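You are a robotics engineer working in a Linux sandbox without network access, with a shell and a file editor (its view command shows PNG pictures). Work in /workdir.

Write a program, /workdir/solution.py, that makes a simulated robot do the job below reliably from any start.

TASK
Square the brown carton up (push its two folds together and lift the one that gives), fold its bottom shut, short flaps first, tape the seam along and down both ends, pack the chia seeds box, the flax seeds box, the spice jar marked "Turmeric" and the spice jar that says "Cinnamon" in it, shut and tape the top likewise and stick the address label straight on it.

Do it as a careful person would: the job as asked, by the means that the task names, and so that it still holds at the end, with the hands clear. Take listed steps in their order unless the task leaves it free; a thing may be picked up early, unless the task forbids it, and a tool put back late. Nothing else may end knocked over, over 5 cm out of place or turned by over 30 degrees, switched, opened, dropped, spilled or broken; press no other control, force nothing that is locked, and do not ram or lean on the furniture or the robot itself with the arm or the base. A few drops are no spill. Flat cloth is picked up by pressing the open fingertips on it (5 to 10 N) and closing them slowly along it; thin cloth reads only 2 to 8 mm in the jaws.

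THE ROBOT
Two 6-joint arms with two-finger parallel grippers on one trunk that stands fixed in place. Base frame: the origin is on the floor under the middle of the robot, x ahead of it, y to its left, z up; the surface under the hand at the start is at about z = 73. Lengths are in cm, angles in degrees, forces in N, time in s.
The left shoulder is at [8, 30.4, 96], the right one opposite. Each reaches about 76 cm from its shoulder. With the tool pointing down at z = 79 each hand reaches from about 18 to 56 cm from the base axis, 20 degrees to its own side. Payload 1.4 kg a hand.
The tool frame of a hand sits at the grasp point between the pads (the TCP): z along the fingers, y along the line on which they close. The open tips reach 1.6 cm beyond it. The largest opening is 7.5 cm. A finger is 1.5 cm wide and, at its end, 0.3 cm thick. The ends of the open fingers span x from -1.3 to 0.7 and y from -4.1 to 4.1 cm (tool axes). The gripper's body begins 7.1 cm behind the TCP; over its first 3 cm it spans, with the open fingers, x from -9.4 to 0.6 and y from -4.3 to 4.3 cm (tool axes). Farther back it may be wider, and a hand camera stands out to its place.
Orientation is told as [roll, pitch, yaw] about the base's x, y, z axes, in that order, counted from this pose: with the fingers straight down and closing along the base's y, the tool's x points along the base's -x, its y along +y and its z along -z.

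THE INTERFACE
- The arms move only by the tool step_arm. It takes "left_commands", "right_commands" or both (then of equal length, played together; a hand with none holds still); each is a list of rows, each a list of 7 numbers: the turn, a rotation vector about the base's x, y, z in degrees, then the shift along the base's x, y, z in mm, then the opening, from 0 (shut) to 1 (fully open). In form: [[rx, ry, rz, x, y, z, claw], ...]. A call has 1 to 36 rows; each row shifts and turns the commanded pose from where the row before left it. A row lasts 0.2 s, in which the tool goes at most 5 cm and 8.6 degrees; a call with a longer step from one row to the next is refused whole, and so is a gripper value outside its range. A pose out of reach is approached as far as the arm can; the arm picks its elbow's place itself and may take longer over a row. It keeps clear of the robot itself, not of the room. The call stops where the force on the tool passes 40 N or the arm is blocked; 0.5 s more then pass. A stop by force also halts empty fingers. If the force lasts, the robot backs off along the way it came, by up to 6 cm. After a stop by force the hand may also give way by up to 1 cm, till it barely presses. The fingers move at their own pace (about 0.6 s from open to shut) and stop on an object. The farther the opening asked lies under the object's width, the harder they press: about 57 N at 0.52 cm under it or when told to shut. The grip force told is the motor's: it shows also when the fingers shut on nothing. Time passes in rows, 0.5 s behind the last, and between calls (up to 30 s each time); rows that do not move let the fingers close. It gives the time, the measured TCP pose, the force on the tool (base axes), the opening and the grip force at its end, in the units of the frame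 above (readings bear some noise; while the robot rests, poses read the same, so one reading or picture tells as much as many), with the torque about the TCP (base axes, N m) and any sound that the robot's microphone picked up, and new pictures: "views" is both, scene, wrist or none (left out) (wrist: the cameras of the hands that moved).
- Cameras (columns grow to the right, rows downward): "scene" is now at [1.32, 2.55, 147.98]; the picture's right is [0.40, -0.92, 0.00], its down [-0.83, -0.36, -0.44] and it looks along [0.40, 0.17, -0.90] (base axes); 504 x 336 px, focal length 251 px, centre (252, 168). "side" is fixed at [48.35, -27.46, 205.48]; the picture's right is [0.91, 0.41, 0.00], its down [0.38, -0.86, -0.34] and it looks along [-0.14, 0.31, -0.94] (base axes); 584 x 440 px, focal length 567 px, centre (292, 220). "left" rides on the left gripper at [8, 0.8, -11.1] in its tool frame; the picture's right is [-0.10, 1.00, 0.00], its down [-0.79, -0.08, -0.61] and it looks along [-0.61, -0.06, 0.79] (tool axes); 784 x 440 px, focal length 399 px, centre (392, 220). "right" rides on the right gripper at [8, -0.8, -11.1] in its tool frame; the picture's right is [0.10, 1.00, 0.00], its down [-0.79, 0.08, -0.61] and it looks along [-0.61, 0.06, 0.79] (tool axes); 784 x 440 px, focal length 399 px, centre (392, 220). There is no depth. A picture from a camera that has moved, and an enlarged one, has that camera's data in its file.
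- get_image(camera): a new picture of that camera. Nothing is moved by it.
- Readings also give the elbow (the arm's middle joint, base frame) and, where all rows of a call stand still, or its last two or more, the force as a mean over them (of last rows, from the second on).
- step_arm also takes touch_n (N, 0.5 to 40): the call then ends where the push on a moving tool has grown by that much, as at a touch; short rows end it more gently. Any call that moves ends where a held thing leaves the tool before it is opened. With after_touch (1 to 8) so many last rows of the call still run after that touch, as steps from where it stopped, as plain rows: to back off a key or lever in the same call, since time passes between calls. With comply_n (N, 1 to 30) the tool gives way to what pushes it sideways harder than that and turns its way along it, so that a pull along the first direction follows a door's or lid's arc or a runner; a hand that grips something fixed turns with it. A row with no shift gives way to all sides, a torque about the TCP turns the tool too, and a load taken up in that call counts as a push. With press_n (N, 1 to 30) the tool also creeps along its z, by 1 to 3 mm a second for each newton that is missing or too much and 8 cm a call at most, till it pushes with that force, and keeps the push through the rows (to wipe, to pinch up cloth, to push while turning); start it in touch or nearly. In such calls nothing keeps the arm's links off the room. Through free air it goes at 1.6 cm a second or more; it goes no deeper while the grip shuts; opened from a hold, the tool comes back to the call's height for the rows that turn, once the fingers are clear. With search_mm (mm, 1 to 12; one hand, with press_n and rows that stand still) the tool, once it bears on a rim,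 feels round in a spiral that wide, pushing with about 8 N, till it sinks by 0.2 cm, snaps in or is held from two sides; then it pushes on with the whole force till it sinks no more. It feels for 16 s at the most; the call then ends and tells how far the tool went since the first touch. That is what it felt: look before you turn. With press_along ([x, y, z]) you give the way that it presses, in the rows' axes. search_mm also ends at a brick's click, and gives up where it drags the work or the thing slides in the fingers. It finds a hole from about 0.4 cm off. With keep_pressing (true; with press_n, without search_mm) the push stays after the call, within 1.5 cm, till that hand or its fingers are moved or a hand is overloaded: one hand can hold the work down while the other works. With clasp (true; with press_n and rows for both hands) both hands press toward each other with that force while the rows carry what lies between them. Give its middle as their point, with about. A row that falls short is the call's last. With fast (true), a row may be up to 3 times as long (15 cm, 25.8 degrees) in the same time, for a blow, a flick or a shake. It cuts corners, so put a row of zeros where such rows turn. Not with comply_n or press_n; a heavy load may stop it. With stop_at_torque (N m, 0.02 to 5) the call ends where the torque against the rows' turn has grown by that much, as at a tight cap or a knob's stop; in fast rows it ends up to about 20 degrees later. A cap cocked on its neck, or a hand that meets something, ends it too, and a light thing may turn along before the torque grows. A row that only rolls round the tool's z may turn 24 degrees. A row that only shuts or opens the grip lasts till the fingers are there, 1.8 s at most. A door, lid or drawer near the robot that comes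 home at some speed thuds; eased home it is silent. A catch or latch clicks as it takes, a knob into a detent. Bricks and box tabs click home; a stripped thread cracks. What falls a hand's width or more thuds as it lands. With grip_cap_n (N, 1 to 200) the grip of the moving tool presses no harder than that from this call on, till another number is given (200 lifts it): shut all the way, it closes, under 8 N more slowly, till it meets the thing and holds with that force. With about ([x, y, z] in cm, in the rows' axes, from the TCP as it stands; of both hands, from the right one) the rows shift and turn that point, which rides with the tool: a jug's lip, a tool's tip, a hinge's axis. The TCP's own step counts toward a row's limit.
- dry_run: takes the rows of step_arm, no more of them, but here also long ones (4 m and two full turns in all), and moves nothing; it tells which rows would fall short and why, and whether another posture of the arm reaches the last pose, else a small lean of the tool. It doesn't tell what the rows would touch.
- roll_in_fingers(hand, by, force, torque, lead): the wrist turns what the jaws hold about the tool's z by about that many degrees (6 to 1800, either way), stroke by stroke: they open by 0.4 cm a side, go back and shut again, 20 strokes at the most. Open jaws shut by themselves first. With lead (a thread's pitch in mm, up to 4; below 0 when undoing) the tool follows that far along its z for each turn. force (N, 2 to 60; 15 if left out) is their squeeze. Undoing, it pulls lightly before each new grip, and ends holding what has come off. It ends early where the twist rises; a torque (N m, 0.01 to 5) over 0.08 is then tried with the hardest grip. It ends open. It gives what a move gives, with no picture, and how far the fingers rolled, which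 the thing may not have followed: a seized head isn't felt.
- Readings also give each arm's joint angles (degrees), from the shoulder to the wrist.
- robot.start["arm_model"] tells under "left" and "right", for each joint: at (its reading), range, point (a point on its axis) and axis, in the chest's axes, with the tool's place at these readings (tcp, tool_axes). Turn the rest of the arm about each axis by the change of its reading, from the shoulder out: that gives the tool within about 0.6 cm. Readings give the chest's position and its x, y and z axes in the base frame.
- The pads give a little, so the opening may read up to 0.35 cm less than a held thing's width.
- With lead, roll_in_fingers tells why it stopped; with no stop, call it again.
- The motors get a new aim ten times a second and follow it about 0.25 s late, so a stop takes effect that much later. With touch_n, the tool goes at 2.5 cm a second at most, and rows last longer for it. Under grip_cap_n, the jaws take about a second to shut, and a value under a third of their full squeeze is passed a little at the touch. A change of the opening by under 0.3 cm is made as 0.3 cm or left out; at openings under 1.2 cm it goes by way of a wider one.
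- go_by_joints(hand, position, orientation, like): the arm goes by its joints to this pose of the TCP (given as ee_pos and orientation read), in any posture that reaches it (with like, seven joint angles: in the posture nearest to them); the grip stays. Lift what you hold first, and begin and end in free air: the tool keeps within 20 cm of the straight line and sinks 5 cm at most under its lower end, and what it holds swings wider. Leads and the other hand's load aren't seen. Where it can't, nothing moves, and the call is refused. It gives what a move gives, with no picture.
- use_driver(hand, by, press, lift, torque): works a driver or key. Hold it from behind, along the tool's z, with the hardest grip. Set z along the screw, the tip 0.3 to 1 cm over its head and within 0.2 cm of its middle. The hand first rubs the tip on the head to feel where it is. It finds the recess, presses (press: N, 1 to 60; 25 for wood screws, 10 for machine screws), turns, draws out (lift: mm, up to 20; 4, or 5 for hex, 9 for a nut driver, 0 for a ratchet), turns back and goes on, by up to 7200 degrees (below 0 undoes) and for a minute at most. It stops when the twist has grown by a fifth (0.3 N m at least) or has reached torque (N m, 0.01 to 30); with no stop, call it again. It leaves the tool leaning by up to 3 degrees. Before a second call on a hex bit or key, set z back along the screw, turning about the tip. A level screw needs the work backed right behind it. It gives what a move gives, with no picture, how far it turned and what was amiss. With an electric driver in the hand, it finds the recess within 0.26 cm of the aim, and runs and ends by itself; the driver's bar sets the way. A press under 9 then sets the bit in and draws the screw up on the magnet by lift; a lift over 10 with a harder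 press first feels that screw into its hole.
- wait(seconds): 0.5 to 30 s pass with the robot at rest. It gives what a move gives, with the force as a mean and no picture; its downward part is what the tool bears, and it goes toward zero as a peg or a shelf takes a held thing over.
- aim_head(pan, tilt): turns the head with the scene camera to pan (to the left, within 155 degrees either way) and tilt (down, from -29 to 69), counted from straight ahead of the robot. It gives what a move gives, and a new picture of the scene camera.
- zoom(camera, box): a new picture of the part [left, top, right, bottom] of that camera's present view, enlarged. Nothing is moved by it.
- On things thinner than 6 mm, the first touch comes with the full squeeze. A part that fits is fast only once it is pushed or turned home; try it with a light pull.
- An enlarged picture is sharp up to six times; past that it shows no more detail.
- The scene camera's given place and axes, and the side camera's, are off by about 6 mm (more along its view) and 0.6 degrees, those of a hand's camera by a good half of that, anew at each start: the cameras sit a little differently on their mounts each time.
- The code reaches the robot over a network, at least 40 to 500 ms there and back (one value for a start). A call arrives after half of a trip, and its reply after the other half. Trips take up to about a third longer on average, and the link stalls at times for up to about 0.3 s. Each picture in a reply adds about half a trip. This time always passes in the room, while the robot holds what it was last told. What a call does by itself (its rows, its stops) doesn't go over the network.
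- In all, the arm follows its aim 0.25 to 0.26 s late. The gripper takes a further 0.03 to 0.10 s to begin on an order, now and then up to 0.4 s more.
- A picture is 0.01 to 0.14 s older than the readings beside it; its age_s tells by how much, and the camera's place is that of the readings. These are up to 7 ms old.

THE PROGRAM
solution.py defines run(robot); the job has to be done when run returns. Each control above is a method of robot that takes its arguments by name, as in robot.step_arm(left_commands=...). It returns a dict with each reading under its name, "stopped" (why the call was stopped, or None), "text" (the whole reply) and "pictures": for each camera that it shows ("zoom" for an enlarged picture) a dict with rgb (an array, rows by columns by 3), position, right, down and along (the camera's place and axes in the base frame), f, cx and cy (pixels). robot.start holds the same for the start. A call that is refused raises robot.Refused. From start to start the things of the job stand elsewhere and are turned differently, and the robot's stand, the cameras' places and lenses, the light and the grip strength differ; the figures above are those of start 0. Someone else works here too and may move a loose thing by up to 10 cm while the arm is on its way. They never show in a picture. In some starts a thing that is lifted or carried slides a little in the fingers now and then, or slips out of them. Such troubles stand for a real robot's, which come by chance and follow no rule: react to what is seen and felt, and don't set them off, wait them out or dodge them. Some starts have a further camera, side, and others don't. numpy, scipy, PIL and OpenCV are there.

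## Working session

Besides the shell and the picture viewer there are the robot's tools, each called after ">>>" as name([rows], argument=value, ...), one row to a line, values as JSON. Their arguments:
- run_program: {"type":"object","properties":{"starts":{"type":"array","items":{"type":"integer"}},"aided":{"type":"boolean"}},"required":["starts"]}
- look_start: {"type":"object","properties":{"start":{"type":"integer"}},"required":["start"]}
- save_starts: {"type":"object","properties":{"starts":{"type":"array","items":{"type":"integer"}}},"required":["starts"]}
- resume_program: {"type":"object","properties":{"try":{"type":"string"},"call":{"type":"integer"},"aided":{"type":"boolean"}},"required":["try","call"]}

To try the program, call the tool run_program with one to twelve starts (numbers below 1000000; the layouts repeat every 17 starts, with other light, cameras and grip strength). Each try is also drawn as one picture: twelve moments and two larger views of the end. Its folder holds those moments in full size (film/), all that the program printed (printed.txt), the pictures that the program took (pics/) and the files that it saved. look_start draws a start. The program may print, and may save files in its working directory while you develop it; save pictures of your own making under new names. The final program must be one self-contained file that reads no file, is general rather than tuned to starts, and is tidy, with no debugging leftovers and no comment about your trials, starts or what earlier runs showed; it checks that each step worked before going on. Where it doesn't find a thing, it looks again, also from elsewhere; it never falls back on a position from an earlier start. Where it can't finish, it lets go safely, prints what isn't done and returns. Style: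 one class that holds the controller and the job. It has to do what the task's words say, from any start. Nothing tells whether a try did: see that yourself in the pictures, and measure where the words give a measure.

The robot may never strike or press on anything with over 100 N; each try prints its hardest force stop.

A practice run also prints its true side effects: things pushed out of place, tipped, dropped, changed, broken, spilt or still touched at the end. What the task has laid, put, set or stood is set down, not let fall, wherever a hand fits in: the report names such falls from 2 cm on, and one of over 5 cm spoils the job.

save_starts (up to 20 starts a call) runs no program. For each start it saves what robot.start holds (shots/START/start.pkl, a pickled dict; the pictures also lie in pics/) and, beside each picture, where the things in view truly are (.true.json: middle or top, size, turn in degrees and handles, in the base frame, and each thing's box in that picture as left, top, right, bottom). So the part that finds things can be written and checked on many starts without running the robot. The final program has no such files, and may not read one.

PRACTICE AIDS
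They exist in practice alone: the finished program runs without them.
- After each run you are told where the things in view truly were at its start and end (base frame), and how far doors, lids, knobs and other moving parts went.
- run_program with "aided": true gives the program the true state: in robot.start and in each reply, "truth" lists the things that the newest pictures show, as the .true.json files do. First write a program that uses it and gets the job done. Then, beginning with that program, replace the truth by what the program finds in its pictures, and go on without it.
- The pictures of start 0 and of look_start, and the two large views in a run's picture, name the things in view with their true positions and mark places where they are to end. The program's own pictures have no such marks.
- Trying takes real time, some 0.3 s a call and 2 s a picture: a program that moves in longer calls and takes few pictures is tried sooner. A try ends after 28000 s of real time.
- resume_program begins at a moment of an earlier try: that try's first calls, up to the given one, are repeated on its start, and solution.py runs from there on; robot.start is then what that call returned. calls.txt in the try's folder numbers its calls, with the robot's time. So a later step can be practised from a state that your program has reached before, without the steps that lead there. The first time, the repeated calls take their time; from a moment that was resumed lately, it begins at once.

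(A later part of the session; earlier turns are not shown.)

```bash
cd /workdir && cat src/h_carry.py && cat src/m_job.py
```

```text
    # ------------------------------------------------------------ moving the carton between two fingertips

    def carry_carton(self, frames, axle):
        """Tilts the carton through poses with a fingertip on each end wall; axle is their middle in the carton's frame.

        The hands turn along for most of the way; for the rest the carton swings about the fingertips.
        """
        frames = np.concatenate([frames[:1], frames[:1], frames, frames[-1:], frames[-1:]])
        gaps = np.r_[3.5, 2.2, np.full(len(frames) - 4, .25), 2.2, 3.5]
        lifts = np.r_[4, np.zeros(len(frames) - 2), 4]
        panels = moving_panels([dict(self.carton, frame=frame) for frame in frames])
        obstacles = self.obstacles(['carton']) + list(panels.values())
        yaws = np.unwrap(yaw_of(frames), period=360)
        tilts = np.degrees(np.arccos(frames[:, 2, 2].clip(0, 1)))
        lean, swing, roll, lag, turned = grid([30, 42, 54, 66], [15, 35, 55, 75], np.arange(0, 360, 30), [0, .4], [90, 75, 60, 45])
        ways, other = {}, ()
        for hand, side in SIDE.items():
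            points = axle - np.outer(side * (LENGTH / 2 + BOARD + gaps), X)
            tips = (frames[:, :3, :3] @ points[..., None])[..., 0] + frames[:, :3, 3] + np.outer(lifts, Z)
            grips = tool(np.outer(side * sin(lean), X) - np.outer(cos(lean), Z), -Y, np.zeros(3)) @ turn(Z, roll)
            headings = turn(Z, yaws - np.outer(lag, yaws - yaws[-1])) @ turn(X, swing[:, None] - np.minimum(tilts, turned[:, None]))
            cost = abs(lean - 45) / 50 + abs(swing - 45) / 150 + lag / 2 + np.interp(turned, (45, 60, 90), (.8, .2, 0))
            ways[hand] = self.choose('take hold of the carton', hand, shift(tips) @ headings @ grips[:, None],
                                     obstacles, cost, opening=0, tips=6, other=other)
            other = self.along(hand, ways[hand], 0)
        for hand, way in ways.items():
            self.travel(hand, way[0], 0, hold=0)
        self.confirm_carton()
        pushes = {hand: [pushing(place, 10 * SIDE[hand] * frame[:3, 0]) for place, frame in zip(way[2:-2], frames[2:-2])]
                  for hand, way in ways.items()}
        self.follow({hand: way[1:3] for hand, way in ways.items()}, step=.8)
        self.follow({hand: way[:1] for hand, way in pushes.items()}, hold=2)
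        self.follow(pushes, step=1, hold=2)
        self.follow({hand: way[-3:] for hand, way in ways.items()}, step=1)

    def tumble_carton(self, x, y):
        """Tips the standing carton a quarter turn away from the robot and sets it down at a place."""
        start = self.carton['frame']
        level = turn(Z, wrap(-90 - yaw_of(start))) @ start
        tilts, lifts = [0, 12, 24, 36, 48, 60, 70, 80, 90], [.8, 1, 1, 1, 1, .6, 0, -.3, -.3]
        middles = np.interp(tilts, (0, 60, 90), (min(start[0, 3], x), x - 2.5, x))
        frames = [shift(lift * Z) @ resting(self.carton, turn(Y, tilt) @ level, middle, y)
                  for tilt, lift, middle in zip(tilts, lifts, middles)]
        self.carry_carton(np.array([start, shift(.8 * Z) @ start, *frames]), -2.5 * Y)
        self.carton = tipped(dict(self.carton, frame=level), x, y)

    # ------------------------------------------------------------ holding the carton by a flap

    def flap_grips(self, hand, wall, states, gap, aside=0., brush=0.):
        """Rows of poses that take an upper flap between the fingers, go with it through states and leave it.

        The hand comes in so far aside of the flap's first place, and may brush other flaps by so much.
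        Returns the rows, their rating and where they grip.
        """
        half = (WIDTH if wall % 2 else LENGTH) / 2
        places = np.r_[1 - half, np.linspace(2 - half, half - 2, 9), half - 1]
        place, depth, lean, side = grid(places, [3.7, 4.5, 5.2], np.arange(-75, 76, 7.5), [1, -1])
        along = np.outer(sin(lean), X) - np.outer(cos(lean), Z)
        middle = np.column_stack([place, np.full(len(place), -BOARD / 2), depth])
        grips = tool(along, np.cross(np.outer(side, Y), along), middle + TIP * along)
        flap = box(np.eye(4), (-half, -BOARD, -HEIGHT), (half, 0, FLAP))
        free = (box_distance(apply(grips, HAND_BALLS[:, :3]), flap) - HAND_BALLS[:, 3]).min(1) > .4
        free &= abs(place + TIP * sin(lean)) < half - 2.2 + 2 * (abs(place) < half - 1.5)
        backs = np.arange(3, 14, .5)
        drawn = apply(grips[:, None] @ shift(-backs[:, None] * Z), FINGER_BALLS[:, :2] @ np.array([X, Z]))
        too_near = (box_distance(drawn, flap) - FINGER_BALLS[:, 2]).min(-1) < (2 if lying(self.carton) else 1)
        back = backs[too_near.sum(1).clip(0, len(backs) - 1)]
        states = [states[0], states[0], *states, states[-1], states[-1]]
        flaps = np.array([flap_frame(state, wall, state['upper'][wall]) for state in states])
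        flaps[:2] = flaps[:2] @ shift(aside * Y)
        ways = flaps @ grips[free, None]
        ways[:, [0, -1]] = ways[:, [0, -1]] @ shift(-back[free, None, None] * Z)
        panels = [panel for name, panel in moving_panels(states).items() if name != ('upper', wall)]
        openings = np.r_[gap, gap, np.full(len(states) - 4, BOARD), 2, 2]
        rating = self.rate(hand, ways, self.obstacles(['carton']), opening=openings, tips=4)
        hopeful = rating > -.2
        rating[hopeful] = np.minimum(rating[hopeful], self.rate(hand, ways[hopeful], panels, opening=openings, tips=4, other=()) + brush)
        return ways, rating, place[free], depth[free], lean[free]

    def take_flap(self, hand, way, gap):
        self.travel(hand, way[0], gap, hold=0)
        self.confirm_carton()
        self.move(hand, way[1], step=1.2)
        self.move(hand, way[2], opening=0, step=.3, hold=5, grip_cap_n=25)
        if not .08 < self.width(hand) < .7:
            self.leave_flap(hand, way[1::-1], gap)
            raise Trouble('did not get hold of the flap')

    def leave_flap(self, hand, way, gap=2.):
        self.move(hand, way[-2], step=1, hold=0)
        self.grip(hand, gap, hold=2)
        self.move(hand, way[-1], step=1.5, hold=0)

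    def carton_grips(self, hand, wall, states):
        """Ways to hold the carton by a long flap through states, their rating and cost, and the opening to come in with.

        The flap of a lying carton is bent up a little, as the wrist cannot come in level.
        """
        gap = 4.4 if lying(self.carton) else 2.6
        for bend in (10, 15, 20) if lying(self.carton) else (0,):
            bent = [dict(state, upper=state['upper'] - bend * (abs(state['frame'][2, 2]) < .1) * np.eye(4)[wall])
                    for state in states]
            ways, rating, along, depth, _ = self.flap_grips(hand, wall, bent, gap, 4.5 * sin(bend))
            if rating.max() > .3:
                break
        return ways, rating, abs(along) / 20 + depth / 5, gap

    def stand_up(self, x, y, yaw):
        """Lifts the lying carton by its uppermost near flap and stands it on its far end."""
        start = self.carton['frame']
        twist = wrap(yaw - yaw_of(start))
        share = np.linspace(0, 1, 10)[1:]
        middles = start[:2, 3] + np.outer(share**2, (x, y) - start[:2, 3])
        frames = [shift(1.5 * Z) @ resting(self.carton, turn(Z, twist * t**2) @ turn(start[:3, 0], -90 * t) @ start, *middle)
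                  for t, middle in zip(share, middles)]
        states = [dict(self.carton, frame=frame) for frame in (start, *frames, shift(-1.7 * Z) @ frames[-1])]
        ways, rating, cost, gap = self.carton_grips('left', uppermost(self.carton), states)
        way = ways[self.best('stand the carton up', rating, cost, lambda k: {'left': ways[k]})]
        self.take_flap('left', way, gap)
        self.move('left', *way[3:-2], step=1.5, hold=2)
        self.carton = dict(self.carton, frame=shift(.2 * Z) @ states[-1]['frame'])
        self.leave_flap('left', way)

    def lead_carton(self, offset, twist):
        """Leads the open carton by one of its long flaps through as much of a shift and a turn as a hand can."""
        holds = []
        for share in 1, .6, .35:
            states = [moved(self.carton, t * np.r_[offset, 0], t * twist) for t in np.linspace(0, share, 6)]
            for hand, wall in itertools.product(SIDE, (uppermost(self.carton),) if lying(self.carton) else (NEAR, FAR)):
                grips = self.carton_grips(hand, wall, states)
                holds.append((min(grips[1].max(), .6) + share / 3, hand, states[-1], grips))
            if max(hold[0] for hold in holds) > .6:
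                break
        _, hand, last, (ways, rating, cost, gap) = max(holds, key=lambda hold: hold[0])
        if lying(self.carton) and rating.max() < 0:
            self.tow_carton()
            return
        way = ways[self.best('move the carton', rating, cost, lambda k: {hand: ways[k]})]
        self.take_flap(hand, way, gap)
        self.move(hand, *shift(.3 * Z) @ way[3:-2], step=1, hold=2)
        self.carton = last
        self.leave_flap(hand, way)

    def free_place(self, x, y, yaw):
        """The place nearest to a wished one at which the carton stands clear of the trays and the table's edge."""
        u, v = grid(np.linspace(-1, 1, 7), np.linspace(-1, 1, 7))
        rim = np.column_stack([u * (LENGTH / 2 + BOARD), v * (WIDTH / 2 + BOARD), 0 * u])
        places = np.column_stack(grid(x + np.arange(-4, 12, .5), y + np.arange(-14, 10, .5), [yaw]))
        room = np.minimum(self.floor_room(places, rim), apply(standing(*places.T), rim)[..., 0].min(1) - self.table_edge)
        return places[np.argmin(np.linalg.norm(places[:, :2] - (x, y), axis=1) + 20 * np.maximum(2.2 - room, 0))]

    def place_carton(self, x, y, yaw, slack=1.5):
        """Brings the standing carton to a place; once it is shut, it need not be as close."""
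        shut = self.carton['upper'].min() > 78
        for allowed in slack + .8 * shut + .3 * np.arange(5):
            start = self.carton['frame']
            offset, twist = (x, y) - start[:2, 3], wrap(yaw - yaw_of(start), 180)
            if np.linalg.norm(offset) < 1.2 * allowed and abs(twist) < 3.5 * allowed:
                self.face_carton(yaw)
                return
            if shut:
                self.drag_carton(np.r_[start[:2, 3], yaw_of(start)] + np.linspace(0, np.r_[offset, twist], 9))
            else:
                self.lead_carton(offset, twist)
            self.check_carton(flaps=8 * (self.carton['upper'] > 10) * (not shut))
        raise Trouble('could not bring the carton to its place')

    def face_carton(self, yaw):
        """Names the standing carton's walls so that its yaw is near the given one."""
        carton = self.carton
        if abs(wrap(yaw_of(carton['frame']) - yaw)) > 90:
            self.carton = dict(moved(carton, yaw=180), upper=np.roll(carton['upper'], 2), lower=np.roll(carton['lower'], 2))

    # ------------------------------------------------------------ the job

    def set_upright(self, place):
        """Stands the lying carton up at a place."""
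        for _ in range(3):
            if not lying(self.carton):
                self.place_carton(*self.free_place(*place), slack=3.5)
                return
            if abs(self.carton['skew'] - 90) > 12:
                self.square_up()
            self.align_carton()
            before = self.carton
            self.stand_up(*self.free_place(*place))
            self.check_carton(before, flaps=5)
        raise Trouble('the carton does not stand')

    def lay_over(self):
        """Tips the carton, whose upper end is taped shut, on to its side."""
        for _ in range(3):
            if self.carton['lower'].min() > 80:
                return
            self.face_carton(-70)
            self.place_carton(*self.free_place(*TAPING_PLACE[:2], np.clip(yaw_of(self.carton['frame']), -95, -47)))
            before = self.carton
            self.tumble_carton(49.5, self.free_place(46, -16, -90)[1])
            self.check_carton(before, *falls(self.carton), skew=0)
        raise Trouble('the carton does not tip over')

    def back_off(self, hand):
        """Lets go of a flap and draws the hand a little away from all that it is near."""
        frame = self.aim[hand][0]
        if not self.load[hand] and self.opening[hand] == 0 and self.width(hand) > .1:
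            self.grip(hand, min(self.width(hand) + 1.5, FULL_OPENING))
        directions = unit([Z, Z - frame[:3, 2], .2 * Z - frame[:3, 2], Z - X, Z + Y, Z - Y])
        ways = shift(directions[:, None] * np.array([1, 2.5, 4, 6])[:, None]) @ frame
        angles, margin = self.solve(hand, ways)
        room = np.minimum(self.clearance(hand, angles, self.obstacles()), 2).mean(1)
        if room.max() < 2 and margin.min(1).max() > 0:
            self.move(hand, *ways[np.argmax(room - 9 * (margin.min(1) < 0))], step=1.2)

    def put_down(self, hand):
        """Sets what a hand holds back where it was taken; the label stays in the fingers."""
        name = self.load[hand]['name']
        if name == 'tape gun':
            self.lay_gun(self.gun_rest)
        elif name != 'label':
            down = self.load[hand]['taken']
            self.travel(hand, shift(6 * Z) @ down)
            self.move(hand, down, step=.8, hold=2)
            self.load[hand] = None
            self.grip(hand, jaws_for(self.sizes[name]))
            self.note_thing(name, self.things[name])
            self.move(hand, shift(7 * Z) @ down)

    def free_hands(self):
        """Stops all pushing, sets down what the hands hold and parks them."""
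        self.follow({hand: [self.hand_pose(hand)] for hand in SIDE}, step=3)
        for hand in SIDE:
            name = self.load[hand] and self.load[hand]['name']
            if name and name != 'label' and self.width(hand) < 1:
                self.load[hand] = None
                if name in PLACES:
                    self.dropped[name] = THINGS[name][2]
                    self.things[name][:2] = self.fingertip(hand)[:2]
        for hand in sorted(SIDE, key=lambda hand: bool(self.load[hand])):
            self.back_off(hand)
        for hand in sorted(SIDE, key=lambda hand: bool(self.load[hand])):
            if self.load[hand]:
                self.put_down(hand)
            self.park(hand)

    def recover(self):
        """Frees the hands and looks where everything is now."""
        self.free_hands()
        if self.solids['unknown']:
            return
        picture = self.overview()
        self.take_tone_of_wood(picture)
        gone = [*self.packed] + ['label'] * bool(self.label_plan)
        self.find_things([name for name in THINGS if name not in gone], picture)
        self.search(self.find_gun, picture, self.solids['trays'][1][0][:3, 3])
        may_tip = self.carton['skew'] > 75 if lying(self.carton) else self.carton['upper'].min() > 80 and not self.packed
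        self.find_carton(self.carton, *falls(self.carton) * bool(may_tip))

    def steps(self):
        def closing(end):
            return [(f'fold the short {end} flaps', self.shut_short_flaps), (f'fold the long {end} flaps', self.shut_long_flaps),
                    (f'tape the {end}', self.tape_shut)]

        return [('look the table over', self.survey), ('square the carton up', self.square_up),
                ('stand the carton bottom up', lambda: self.set_upright(FOLDING_PLACE)), *closing('bottom'),
                ('tip the carton over', self.lay_over), ('stand the carton upright', lambda: self.set_upright(PACKING_PLACE)),
                *((f'pack the {name}', lambda name=name: self.pack(name)) for name in PLACES), *closing('top'),
                ('stick the label on', self.stick_label), ('put the tape gun back', self.return_gun),
                ('take the hands away', self.park)]

    def insist(self, step):
        """Tries a step a few times. Returns None once it has worked, else what went wrong."""
        for attempt in range(5):
            self.whim = .12 * attempt
            try:
                if attempt:
                    self.recover()
                step()
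                return None
            except (Trouble, self.robot.Refused, ArithmeticError, LookupError, ValueError, cv2.error) as error:
                trouble = str(error)
                self.note('TROUBLE', trouble)
        return trouble

    def do_job(self):
        steps = self.steps()
        for index, (_, step) in enumerate(steps):
            trouble = self.insist(step)
            if trouble:
                self.insist(self.free_hands)
                print(f'Gave up: {trouble}. Not done:', ', '.join(name for name, _ in steps[index:]))
                return
        print('The carton is packed, taped and labelled.')
```

```bash
cd /workdir && diff src_127/g_open.py src/g_open.py; diff src_127/h_carry.py src/h_carry.py; for f in src/*.py; do cmp -s $f src_127/$(basename $f) || echo differs $f; done; cat dev/wrap.py; cat dev/_w.py; cat dev/tum_t.py; cat from
```

```text
10,13c10,14
<     def bending_room(self, places):
<         """How far the flat carton's left wall will stay from the goods when bent past square, at each of its places."""
<         height, across = grid(np.linspace(2, 9.5, 6), np.linspace(-1, 1, 9) * (HEIGHT / 2 + FLAP))
<         wall = np.column_stack([-(LENGTH + WIDTH) / 2 - BOARD - .95 * height, across, height])
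---
>     def bending_room(self, places, skew=OVERBEND):
>         """How far the lying carton's left wall will stay from the goods when bent past square, at each of its places."""
>         up_wall, across = grid(np.linspace(3, WIDTH + BOARD, 8), np.linspace(-1, 1, 13) * (HEIGHT / 2 + FLAP))
>         foot = -LENGTH / 2 - BOARD - carton_middle(self.carton)[0]
>         wall = np.column_stack([foot + cos(skew) * up_wall, across, sin(skew) * up_wall])
19,23c20,21
<         flat, soft = self.carton['skew'] < 9, self.carton['lower'].min() < 80
<         if soft and self.carton['skew'] > 50:
<             self.tow_carton()
<             return
<         half = (LENGTH + WIDTH * abs(cos(self.carton['skew']))) / 2
---
>         skew, soft = self.carton['skew'], self.carton['lower'].min() < 80
>         half = (LENGTH + WIDTH * abs(cos(skew))) / 2
34c32
<             if flat:
---
>             if skew < 9:
36c34,35
<             return beyond + (off_middle + cramped) / 10
---
>             hemmed_in = np.interp(self.bending_room(places), (.7, .8, 3), (3, .5, 0)) * (50 < skew <= SQUARE_ENOUGH)
>             return beyond + (off_middle + cramped) / 10 + hemmed_in
41,42c40,41
<             frame = self.carton['frame']
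<             here = np.r_[apply(frame, carton_middle(self.carton))[:2], goal[2] + wrap(yaw_of(frame) - goal[2])]
---
>             here = carton_place(self.carton)
>             here[2] = goal[2] + wrap(here[2] - goal[2])
45,52c44,54
<             share = np.linspace(0, 1, 13)[:, None]
<             bends = np.column_stack(grid(np.arange(-6, 7, 1.5), np.arange(-6, 7, 1.5), [-20, 0, 20]))[:, None]
<             ways = here + (goal - here) * share + bends * np.sin(np.pi * share)**.5
<             room = np.minimum(self.floor_room(ways[:, 1:-1], rim), 1.5).mean(1)
<             way = ways[np.argmax(room - np.linalg.norm(bends[:, 0] * (1, 1, .2), axis=1) / 40)]
<             self.drag_carton(way[:max(2, np.cumprod(abs(way[:, 2] - here[2]) < 70).sum())])
<             self.park()
<             if flat:
---
>             if soft and skew > 50:
>                 self.lead_carton((goal - here)[:2], goal[2] - here[2])
>             else:
>                 share = np.linspace(0, 1, 13)[:, None]
>                 bends = np.column_stack(grid(np.arange(-6, 7, 1.5), np.arange(-6, 7, 1.5), [-20, 0, 20]))[:, None]
>                 ways = here + (goal - here) * share + bends * np.sin(np.pi * share)**.5
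>                 room = np.minimum(self.floor_room(ways[:, 1:-1], rim), 1.5).mean(1)
>                 way = ways[np.argmax(room - np.linalg.norm(bends[:, 0] * (1, 1, .2), axis=1) / 40)]
>                 self.drag_carton(way[:max(2, np.cumprod(abs(way[:, 2] - here[2]) < 70).sum())])
>                 self.park()
>             if skew < 9:
96,109c98,107
<         for _ in range(3):
<             (x, y), yaw = self.carton['frame'][:2, 3], yaw_of(self.carton['frame'])
<             if 44.7 < x < 52.7 and -27 < y < -2 and -104 < yaw < -79:
<                 return
<             aside = np.clip(np.clip(wrap(yaw + 90), -8, 8), -22 - y, -3 - y)
<             offsets = np.outer([0, 0, .25, .5, .75, 1, 1], (1.3 * (49 - x), aside, 0))
<             spots = apply(self.carton['frame'], (0, -WIDTH / 2, HEIGHT / 2 + FLAP - 1.3)) + offsets
<             spots[[0, -1]] += 2.5 * (Z - X)
<             panels = moving_panels([moved(self.carton, offset) for offset in offsets])
<             around = self.obstacles(['carton', 'table']) + [panel for (_, wall), panel in panels.items() if wall != NEAR]
<             ways, cost = self.pin_poses(spots, [40, 36, 32, 27])
<             self.slide_carton({'left': self.choose('tow the carton', 'left', ways, around, cost, opening=0)}, 3.5)
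<             self.carton = moved(self.carton, .65 * offsets[-1], -aside)
<             self.check_carton(skew=8)
---
>         x, y, yaw = carton_place(self.carton)
>         aside = np.clip(np.clip(wrap(yaw + 90), -8, 8), -22 - y, -5 - y)
>         offsets = np.outer([0, 0, .25, .5, .75, 1, 1], (1.3 * (49 - x), aside, 0))
>         spots = apply(self.carton['frame'], (0, -WIDTH / 2, HEIGHT / 2 + FLAP - 1.3)) + offsets
>         spots[[0, -1]] += 2.5 * (Z - X)
>         panels = moving_panels([moved(self.carton, offset) for offset in offsets])
>         around = self.obstacles(['carton', 'table']) + [panel for (_, wall), panel in panels.items() if wall != NEAR]
>         ways, cost = self.pin_poses(spots, [40, 36, 32, 27])
>         self.slide_carton({'left': self.choose('tow the carton', 'left', ways, around, cost, opening=0)}, 3.5)
>         self.carton = moved(self.carton, .65 * offsets[-1], -aside)
166c164
<         """Pushes the half open carton well past square, as its creases spring back."""
---
>         """Pushes the half open carton as far past square as the goods allow, since its creases spring back."""
169,178c167,169
<         goods = [solid for name in THINGS for solid in self.solids[name]]
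<         for needed in np.arange(0, 9, .5):
<             bent = carton_panels(dict(carton, frame=shift(needed * e) @ carton['frame'], skew=135))
<             points = np.concatenate([np.linspace(*edge, 15) for edge in outline(bent.values())[0]])
<             if min(box_distance(points, solid).min() for solid in goods) > 1.2:
<                 break
<         slide = max(needed, np.clip(carton['frame'][1, 3] + 16, 0, 5))
<         self.note('slide', needed, slide)
<         angles = np.linspace(carton['skew'], 134, 12)
<         slides = np.interp(angles, (max(55, angles[0]), 107), (0, slide))[:, None] * e
---
>         last = next((skew for skew in range(OVERBEND, 95, -3) if self.bending_room(carton_place(carton), skew) > .7), 95)
>         self.note('bend to', last)
>         angles = np.linspace(carton['skew'], last, 12)
180d170
<         above = spot + 3.5 * near + 2.5 * up
182,188c172,177
<         ways, cost = self.pin_poses([above, spot + up, *(spot + slides), above + slides[-1]], [40, 36, 32])
<         pin = self.choose('hold the carton down', 'left', ways, around, cost, opening=0, other=())
<         tips = [self.fold_tip(carton, angle) for angle in angles] + slides
<         back = [self.fold_tip(carton, angle) + slides[-1] for angle in (115, 100, 85, 70)]
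<         ways, cost = self.fold_poses([tips[0] + 2.5 * e + 4 * up, tips[0] + 2.5 * e, *tips, *back, back[-1] + 1.5 * (e + up)])
<         way = self.choose('push the fold', 'right', ways, around, cost, opening=FULL_OPENING, other=self.along('left', pin[-2], 0))
<         self.travel('left', pin[0], 0, hold=0)
---
>         ways, cost = self.pin_poses([spot + 3.5 * near + 2.5 * up, spot + up, spot], [40, 36, 32])
>         before, above, pin = self.choose('hold the carton down', 'left', ways, around, cost, opening=0, other=())
>         tips = [self.fold_tip(carton, angle) for angle in (*angles, *np.linspace(last, .76 * last - 32, 5)[1:])]
>         ways, cost = self.fold_poses([tips[0] + 2.5 * e + 4 * up, tips[0] + 2.5 * e, *tips, tips[-1] + 1.5 * (e + up)])
>         way = self.choose('push the fold', 'right', ways, around, cost, opening=FULL_OPENING, other=self.along('left', pin, 0))
>         self.travel('left', before, 0, hold=0)
191,195c180,183
<         self.follow({'left': [pin[1], pin[2], pushing(pin[2], -12 * up)], 'right': [way[1]] * 3}, step=1)
<         drag = (3.5 + 1.3 * min(needed, 3)) * np.minimum(np.linalg.norm(np.diff(slides, axis=0, prepend=0), axis=1) * 3, 1)
<         pushes = [(cos(angle) * up * (angle > 90) - sin(angle) * e) * np.interp(angle, (100, 134), (3, 5.5)) for angle in angles]
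<         self.follow({'left': [pushing(frame, pull * e - 12 * up) for frame, pull in zip(pin[2:], drag)],
<                      'right': [pushing(frame, push) for frame, push in zip(way[2:-5], pushes)]}, step=1)
---
>         self.follow({'left': [above, pin, pushing(pin, -12 * up)], 'right': [way[1]] * 3}, step=1)
>         pushes = [(cos(angle) * up * (angle > 90) - sin(angle) * e) * np.interp(angle, (100, OVERBEND), (3, 5.5))
>                   for angle in angles]
>         self.move('right', *(pushing(frame, push) for frame, push in zip(way[2:-5], pushes)), step=1)
198,199c186,187
<         self.move('left', *pin[-2:], step=1)
<         self.carton = dict(carton, frame=shift(slides[-1]) @ carton['frame'], skew=88)
---
>         self.move('left', pin, before, step=1)
>         self.carton = dict(carton, skew=max(carton['skew'], .76 * last - 14))
204c192
<             if self.carton['skew'] > 86:
---
>             if self.carton['skew'] > SQUARE_ENOUGH - 16 * self.whim:
126c126
<         """Leads the standing carton by one of its long flaps through as much of a shift and a turn as a hand can."""
---
>         """Leads the open carton by one of its long flaps through as much of a shift and a turn as a hand can."""
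130c130
<             for hand, wall in itertools.product(SIDE, (NEAR, FAR)):
---
>             for hand, wall in itertools.product(SIDE, (uppermost(self.carton),) if lying(self.carton) else (NEAR, FAR)):
135a136,138
>         if lying(self.carton) and rating.max() < 0:
>             self.tow_carton()
>             return
differs src/b_models.py
differs src/g_open.py
differs src/h_carry.py
import pickle, base64, zlib, time, traceback
np.set_printoptions(precision=2, suppress=True, linewidth=170)
def pack(o):
    if isinstance(o, dict):
        return {k: (('png', cv2.imencode('.png', v)[1].tobytes()) if k == 'rgb' else pack(v)) for k, v in o.items()}
    return type(o)(pack(v) for v in o) if isinstance(o, (list, tuple)) else o
def unpack(o):
    if isinstance(o, dict):
        return {k: (cv2.imdecode(np.frombuffer(v[1], np.uint8), 1) if k == 'rgb' else unpack(v)) for k, v in o.items()}
    return type(o)(unpack(v) for v in o) if isinstance(o, (list, tuple)) else o
def keep(name, o): pickle.dump(pack(o), open(name + '.pkl', 'wb'))
def fetch(name): return unpack(pickle.load(open(name, 'rb')))
class Dev(CartonPacker):
    def __init__(s, robot):
        super().__init__(robot); s.n = 0; s.truth = robot.start.get('truth', []); s.t0 = time.time()
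        if STATE:
            d = unpack(pickle.loads(base64.b64decode(STATE))); [d.pop(k, None) for k in ('reading', 'verbose', 'first', 'last')]; s.__dict__.update(d); s.solids.setdefault('unknown', [])
    def call(s, name, **a):
        r = super().call(name, **a); s.n += 1
        if 'truth' in r: s.truth = r['truth']
        if name == 'step_arm' and (r['stopped'] or 'out of reach' in r['text']):
            print(f'[{s.n}] STOP', [l for l in r['text'].splitlines() if not l.startswith(('left_', 'right_', 'clock', 'chest', 'head'))])
            for h in SIDE:
                if h + '_commands' in a:
                    print('  ', h, 'now', r[h + '_joint angles'], 'F', r[h + '_contact_force'])
                    if s.verbose: print(np.c_[np.arange(1, len(s.sent[h]) + 1), inverse(h, s.sent[h])[0], inverse(h, s.sent[h])[1]].round(0))
        return r
    verbose = False
    def send(s, targets, options):
        s.sent = targets; return super().send(targets, options)
    def state(s):
        d = {k: v for k, v in s.__dict__.items() if k not in ('robot', 'truth', 't0', 'last_rate', 'sent') and not callable(v)}
        d['reading'] = {k: v for k, v in s.reading.items() if k not in ('pictures', 'truth')}
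        if d['head']: d['head'] = dict(d['head'], rgb=0 * d['head']['rgb'])
        return d
    def mark(s, tag):
        keep(f'st_{s.n:04d}_{tag}', s.state()); print(f"[{s.n}] {tag} t={s.reading['clock']:.0f} real={time.time()-s.t0:.0f} cpu={time.process_time():.0f}")
    def true(s, name): return [t for t in s.truth if t['name'] == name]
    def tell(s, tag='', look=True):
        if look and s.truth: s.call('get_image', camera='scene')
        print(f'[{s.n}]', tag, ' '.join((t['name'][13:].replace('bottom','B').replace('top','T').replace(' flap','').replace(' wall','W').replace(' ','')+'=%.0f'%t['now'] if 'now' in t else f"C={t['centre']} yaw {t['yaw']} tilt {t['tilt']}") for t in sorted(s.truth,key=lambda t:t['name']) if t['name'].startswith('brown') and 'inside' not in t['name'] and ('now' not in t or abs(t['now'])>1.5) and not t['name'].endswith(('back wall','left wall'))))
    def note(s, *a):
        if a[0] in ('m', 'SEARCH'): return s.mine(*a)
        if a[0] not in ('steer', 'probe', 'touch') or s.verbose: print('  ', *[('%.2f' % x if isinstance(x, float) else x) for x in a])
    def mine(s, tag='', q=0, c=None):
        c = c or s.carton; f = c['frame']
        print(f"  {tag} q={q:.2f} at {f[:3,3].round(1)} yaw {yaw_of(f):.1f} skew {c['skew']:.0f} up {c['upper'].round()}", end=' '); s.tell()
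    def permitted(s, ways):
        r = super().permitted(ways)
        if not r: print('x', end='')
        return r
    def best(s, what, rating, cost=0, ways_of=None):
        try: k = super().best(what, rating, cost, ways_of)
        except Trouble:
            if len(rating) == len(s.last_rate[-1]): s.why(2)
            raise
        if (s.verbose or rating[k] < -.05) and len(rating) == len(s.last_rate[-1]): print('  ' + what, f'ok {(rating>0).sum()}/{len(rating)}', end=''); s.why(pick=[k])
        return k
    first, last = 0, 99
    def steps(s):
        def wrapped(i, name, step):
            def go():
                try: step()
                except Exception as e:
                    isinstance(e, Trouble) or traceback.print_exc(file=__import__('sys').stdout)
                    print(f'[{s.n}] in', [f.name for f in traceback.extract_tb(e.__traceback__)[1:] if f.name != '<lambda>']); raise
                s.mark('%02d' % i + ''.join(w[:4] for w in name.split() if w not in ('the', 'carton')))
            return name, go
        return [wrapped(i, *st) for i, st in enumerate(super().steps()) if s.first <= i <= s.last]
    def snap(s, scale=3):
        s.photo(s.carton['frame'][None, :3, 3], scale)
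    def rate(s, hand, candidates, obstacles, **options):
        r = super().rate(hand, candidates, obstacles, **options); s.last_rate = hand, candidates, obstacles, options, r; return r
    def why(s, count=3, pick=None):
        hand, C, obstacles, options, r = s.last_rate
        for k in (np.argsort(-r)[:count] if pick is None else pick):
            a, m = s.solve(hand, C[k]); room = s.clearance(hand, a, obstacles, **options); i = room.argmin(); t = 2 * options.get('tips', 0)
            c, rad = s.balls(hand, a, options.get('opening')); d = np.array([(box_distance(c, o) - rad)[i, t:-2] for o in obstacles]); j, ball = np.unravel_index(d.argmin(), d.shape)
            f = obstacles[j][0]; f = f[i] if f.ndim == 3 else f
            print(f'  why {hand} #{k} {r[k]:.2f}: margin {m.min():.0f}@{m.argmin()} q={a[m.argmin()].round()} jump {abs(np.diff(a,axis=0)).max(initial=0):.0f} room {room.min():.1f}@{i} (solid {d.min():.1f} ball {ball+t}/{len(rad)} at {c[i,ball+t].round()} box {f[:3,3].round()} {obstacles[j][1].round(1)}) z={C[k][i][:3,2]} x={C[k][i][:3,0]}')
def peek(b, hand, target, direction, dist=20, **o):
    """dev: points the hand camera at target from a direction"""
    n = 3000; R = np.random.default_rng(1)
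    d = unit(unit(direction) + R.normal(0, .15, (n, 3))); eye = target + d * dist
    cam = tool(-d, R.normal(size=(n, 3)), eye - TIP * d)
    F = cam @ turn(Y, 25) @ shift((-8, 0, 11.1))
    r = b.rate(hand, F[:, None], b.obstacles())
    k = np.argmax(np.minimum(r, .8) + d @ unit(direction) * 5 - abs(b.solve(hand, F)[0] - b.aimed_angles(hand)).max(1) / 900)
    return b.travel(hand, F[k], hold=2, views='wrist')['pictures'][hand]
def full(b, tag):
    b.call('get_image', camera='scene')
    print(tag, ' '.join(t['name'][13:].replace('bottom','B').replace('top','T').replace(' flap','').replace(' wall','W').replace(' ','')+'=%.1f'%t['now'] if 'now' in t else f"C={t['centre']} yaw {t['yaw']}" for t in sorted(b.truth,key=lambda t:t['name']) if t['name'].startswith('brown') and 'inside' not in t['name']))
FIRST, LAST = 0, 3
def run(robot):
    import sys
    out = sys.stdout; sys.stdout = open('log.txt', 'w', buffering=1)
    b = Dev(robot); b.first, b.last = FIRST, LAST
    try: b.do_job()
    except Exception: traceback.print_exc(file=sys.stdout)
    sys.stdout = out; L = open('log.txt').read().splitlines()
    print(*[' '.join(l.split())[:125] for l in L if not l.startswith(('   confirm','   overlap','   roll','   check','   found','   cal','   stepped'))][:14], sep='\n')
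_pushing = pushing
def pushing(frame, force, **o): return _pushing(frame, force * FORCE / 6, **o)
class T(Dev):
    def choose(s, what, hand, C, obs, cost, **o):
        if what != 'take hold of the carton': return super().choose(what, hand, C, obs, cost, **o)
        G = grid([30, 42, 54, 66], [15, 35, 55, 75], np.arange(0, 360, 30), [0, .4], [90, 75, 60, 45])
        w = super().choose(what, hand, C, obs, cost + 9 * ~np.isin(G[2], ROLLS.get(hand, G[2])), **o)
        k = np.argmin(abs(C - w).sum((1, 2, 3))); print(hand, [g[k] for g in G]); return w
    def follow(s, ways, **o):
        if len(ways) == 2 and len(ways['left']) > 8 and isinstance(ways['left'][0], tuple):
            for a, z in ((0, 2), (2, 3), (3, 4), (4, 6), (6, 8), (8, 11)):
                r = super().follow({h: w[a:z] for h, w in ways.items()}, step=1, hold=0)
                s.call('get_image', camera='scene')
                c = s.true('brown carton')[0]; W = {h: (s.true(f'brown carton {h} wall') or [{'centre': [0, 0, 0]}])[0]['centre'] for h in SIDE}
                print(z - 1, c['yaw'], c['tilt'], *[f"| {h} tip-wall {(s.fingertip(h) - W[h]).round(1)} z {W[h][2]}" for h in SIDE])
            return r
        return super().follow(ways, **o)
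def run(robot):
    b = T(robot); b.reading = robot.start
    b.face_carton(-70)
    b.tumble_carton(49.5, b.free_place(46, -16, -90)[1])
    full(b, 'end')
#!/bin/bash
# from RUN CALL FIRST LAST
cd /workdir; (echo "FIRST, LAST = $3, $4"; cat dev/from.py) > dev/_from.py; ./build dev/_from.py runs/$1/st_$(printf %04d $2)*
```

```bash
cd /workdir && cut -c1-220 runs/128_start198/log.txt | tail -60; ls runs/128_start198
```

```text
   cal 0.05 [ 0.04 -0.08 -1.98 -0.15  0.22 -0.35] []
   found label 0.52 [ 47.92  20.9  129.41] (9.0, 5.8, 7.5)
   found chia seeds box 0.35 [45.52 31.75 35.13] (5.6, 3.6, 7.4)
   found flax seeds box 0.41 [37.14 25.21 35.09] (5.6, 3.6, 7.4)
   found turmeric jar 0.34 [39.3  37.85  0.06] (4.1, 4.1, 7.4)
   found cinnamon jar 0.35 [31.28 31.35 -0.12] (4.1, 4.1, 7.4)
   cal 0.05 [ 0.   -0.15 -2.28 -0.1   0.26 -0.35] [-0.02 -0.01  0.02 -0.02]
   found label 0.52 [ 48.13  20.97 129.32] (9.0, 5.8, 7.5)
   found chia seeds box 0.34 [45.78 32.05 38.78] (5.6, 3.6, 7.4)
   found flax seeds box 0.40 [37.31 25.31 34.98] (5.6, 3.6, 7.4)
   found turmeric jar 0.33 [39.47 37.98  0.02] (4.1, 4.1, 7.4)
   found cinnamon jar 0.34 [31.39 31.44  0.24] (4.1, 4.1, 7.4)
[66] 00looktablover t=152 real=136 cpu=26
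   confirm carton 0.40 634
   overlap 0.9892168
   confirm carton 0.48 328
   overlap 0.96835804
   stepped off left [1.08 1.07 1.06 1.06 1.02 0.97 0.48]
   stepped off right [1.27 0.2 ]
  m q=1.33 at [46.6 -8.  79.8] yaw -89.5 skew 19 up [-0. -0.  0.  0.] [108]  C=[46.9, -8.2, 73.2] yaw -90.0 tilt 0
   bend to 131
   confirm carton 0.33 672
   overlap 0.98041683
  m q=1.33 at [46.7 -7.1 79.8] yaw -88.9 skew 89 up [-0. -0. -0.  0.] [122]  C=[47.0, -8.2, 73.2] yaw -89.0 tilt 0 rightW=92
[122] 01squaup t=328 real=250 cpu=31
   confirm carton 0.38 822
   overlap 0.97149116
  m q=0.85 at [ 40.9 -12.6  84.3] yaw -89.4 skew 82 up [-1. -3.  0.  3.] [137]  C=[34.3, -12.9, 84.4] yaw -84.0 tilt 90 rightW=72
  SEARCH q=1.26 at [ 40.7 -11.9  84.3] yaw -84.9 skew 72 up [ 2. -2. -2.  2.] [142]  C=[34.3, -12.9, 84.4] yaw -84.0 tilt 90 rightW=72
[142] 02stanbottup t=366 real=297 cpu=45
   confirm carton 0.36 805
   overlap 0.90224296
  m q=1.17 at [ 42.3 -12.3  84.3] yaw -93.9 skew 80 up [ 1. 25. -9.  2.] [157]  C=[35.9, -12.5, 84.4] yaw -95.0 tilt 90 rightB=27 rightW=83
   confirm carton 0.29 704
   overlap 0.9287757
  m q=1.29 at [ 42.  -12.9  84.3] yaw -98.7 skew 84 up [ 1. 26. -6. 28.] [172]  C=[35.7, -12.2, 84.4] yaw -99.0 tilt 90 rightB=27 rightW=84
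   confirm carton 0.36 771
   overlap 0.92988414
  m q=1.32 at [ 41.9 -12.9  84.3] yaw -98.4 skew 86 up [ 2. 64. -6. 59.] [185]  C=[35.6, -12.3, 84.4] yaw -99.0 tilt 90 rightB=65 rightW=87
[185] 03foldshorbottflap t=487 real=379 cpu=50
The carton is packed, taped and labelled.
calls.txt
film
film.png
log.txt
pics
printed.txt
solution.py
st_0066_00looktablover.pkl
st_0122_01squaup.pkl
st_0142_02stanbottup.pkl
st_0185_03foldshorbottflap.pkl
```

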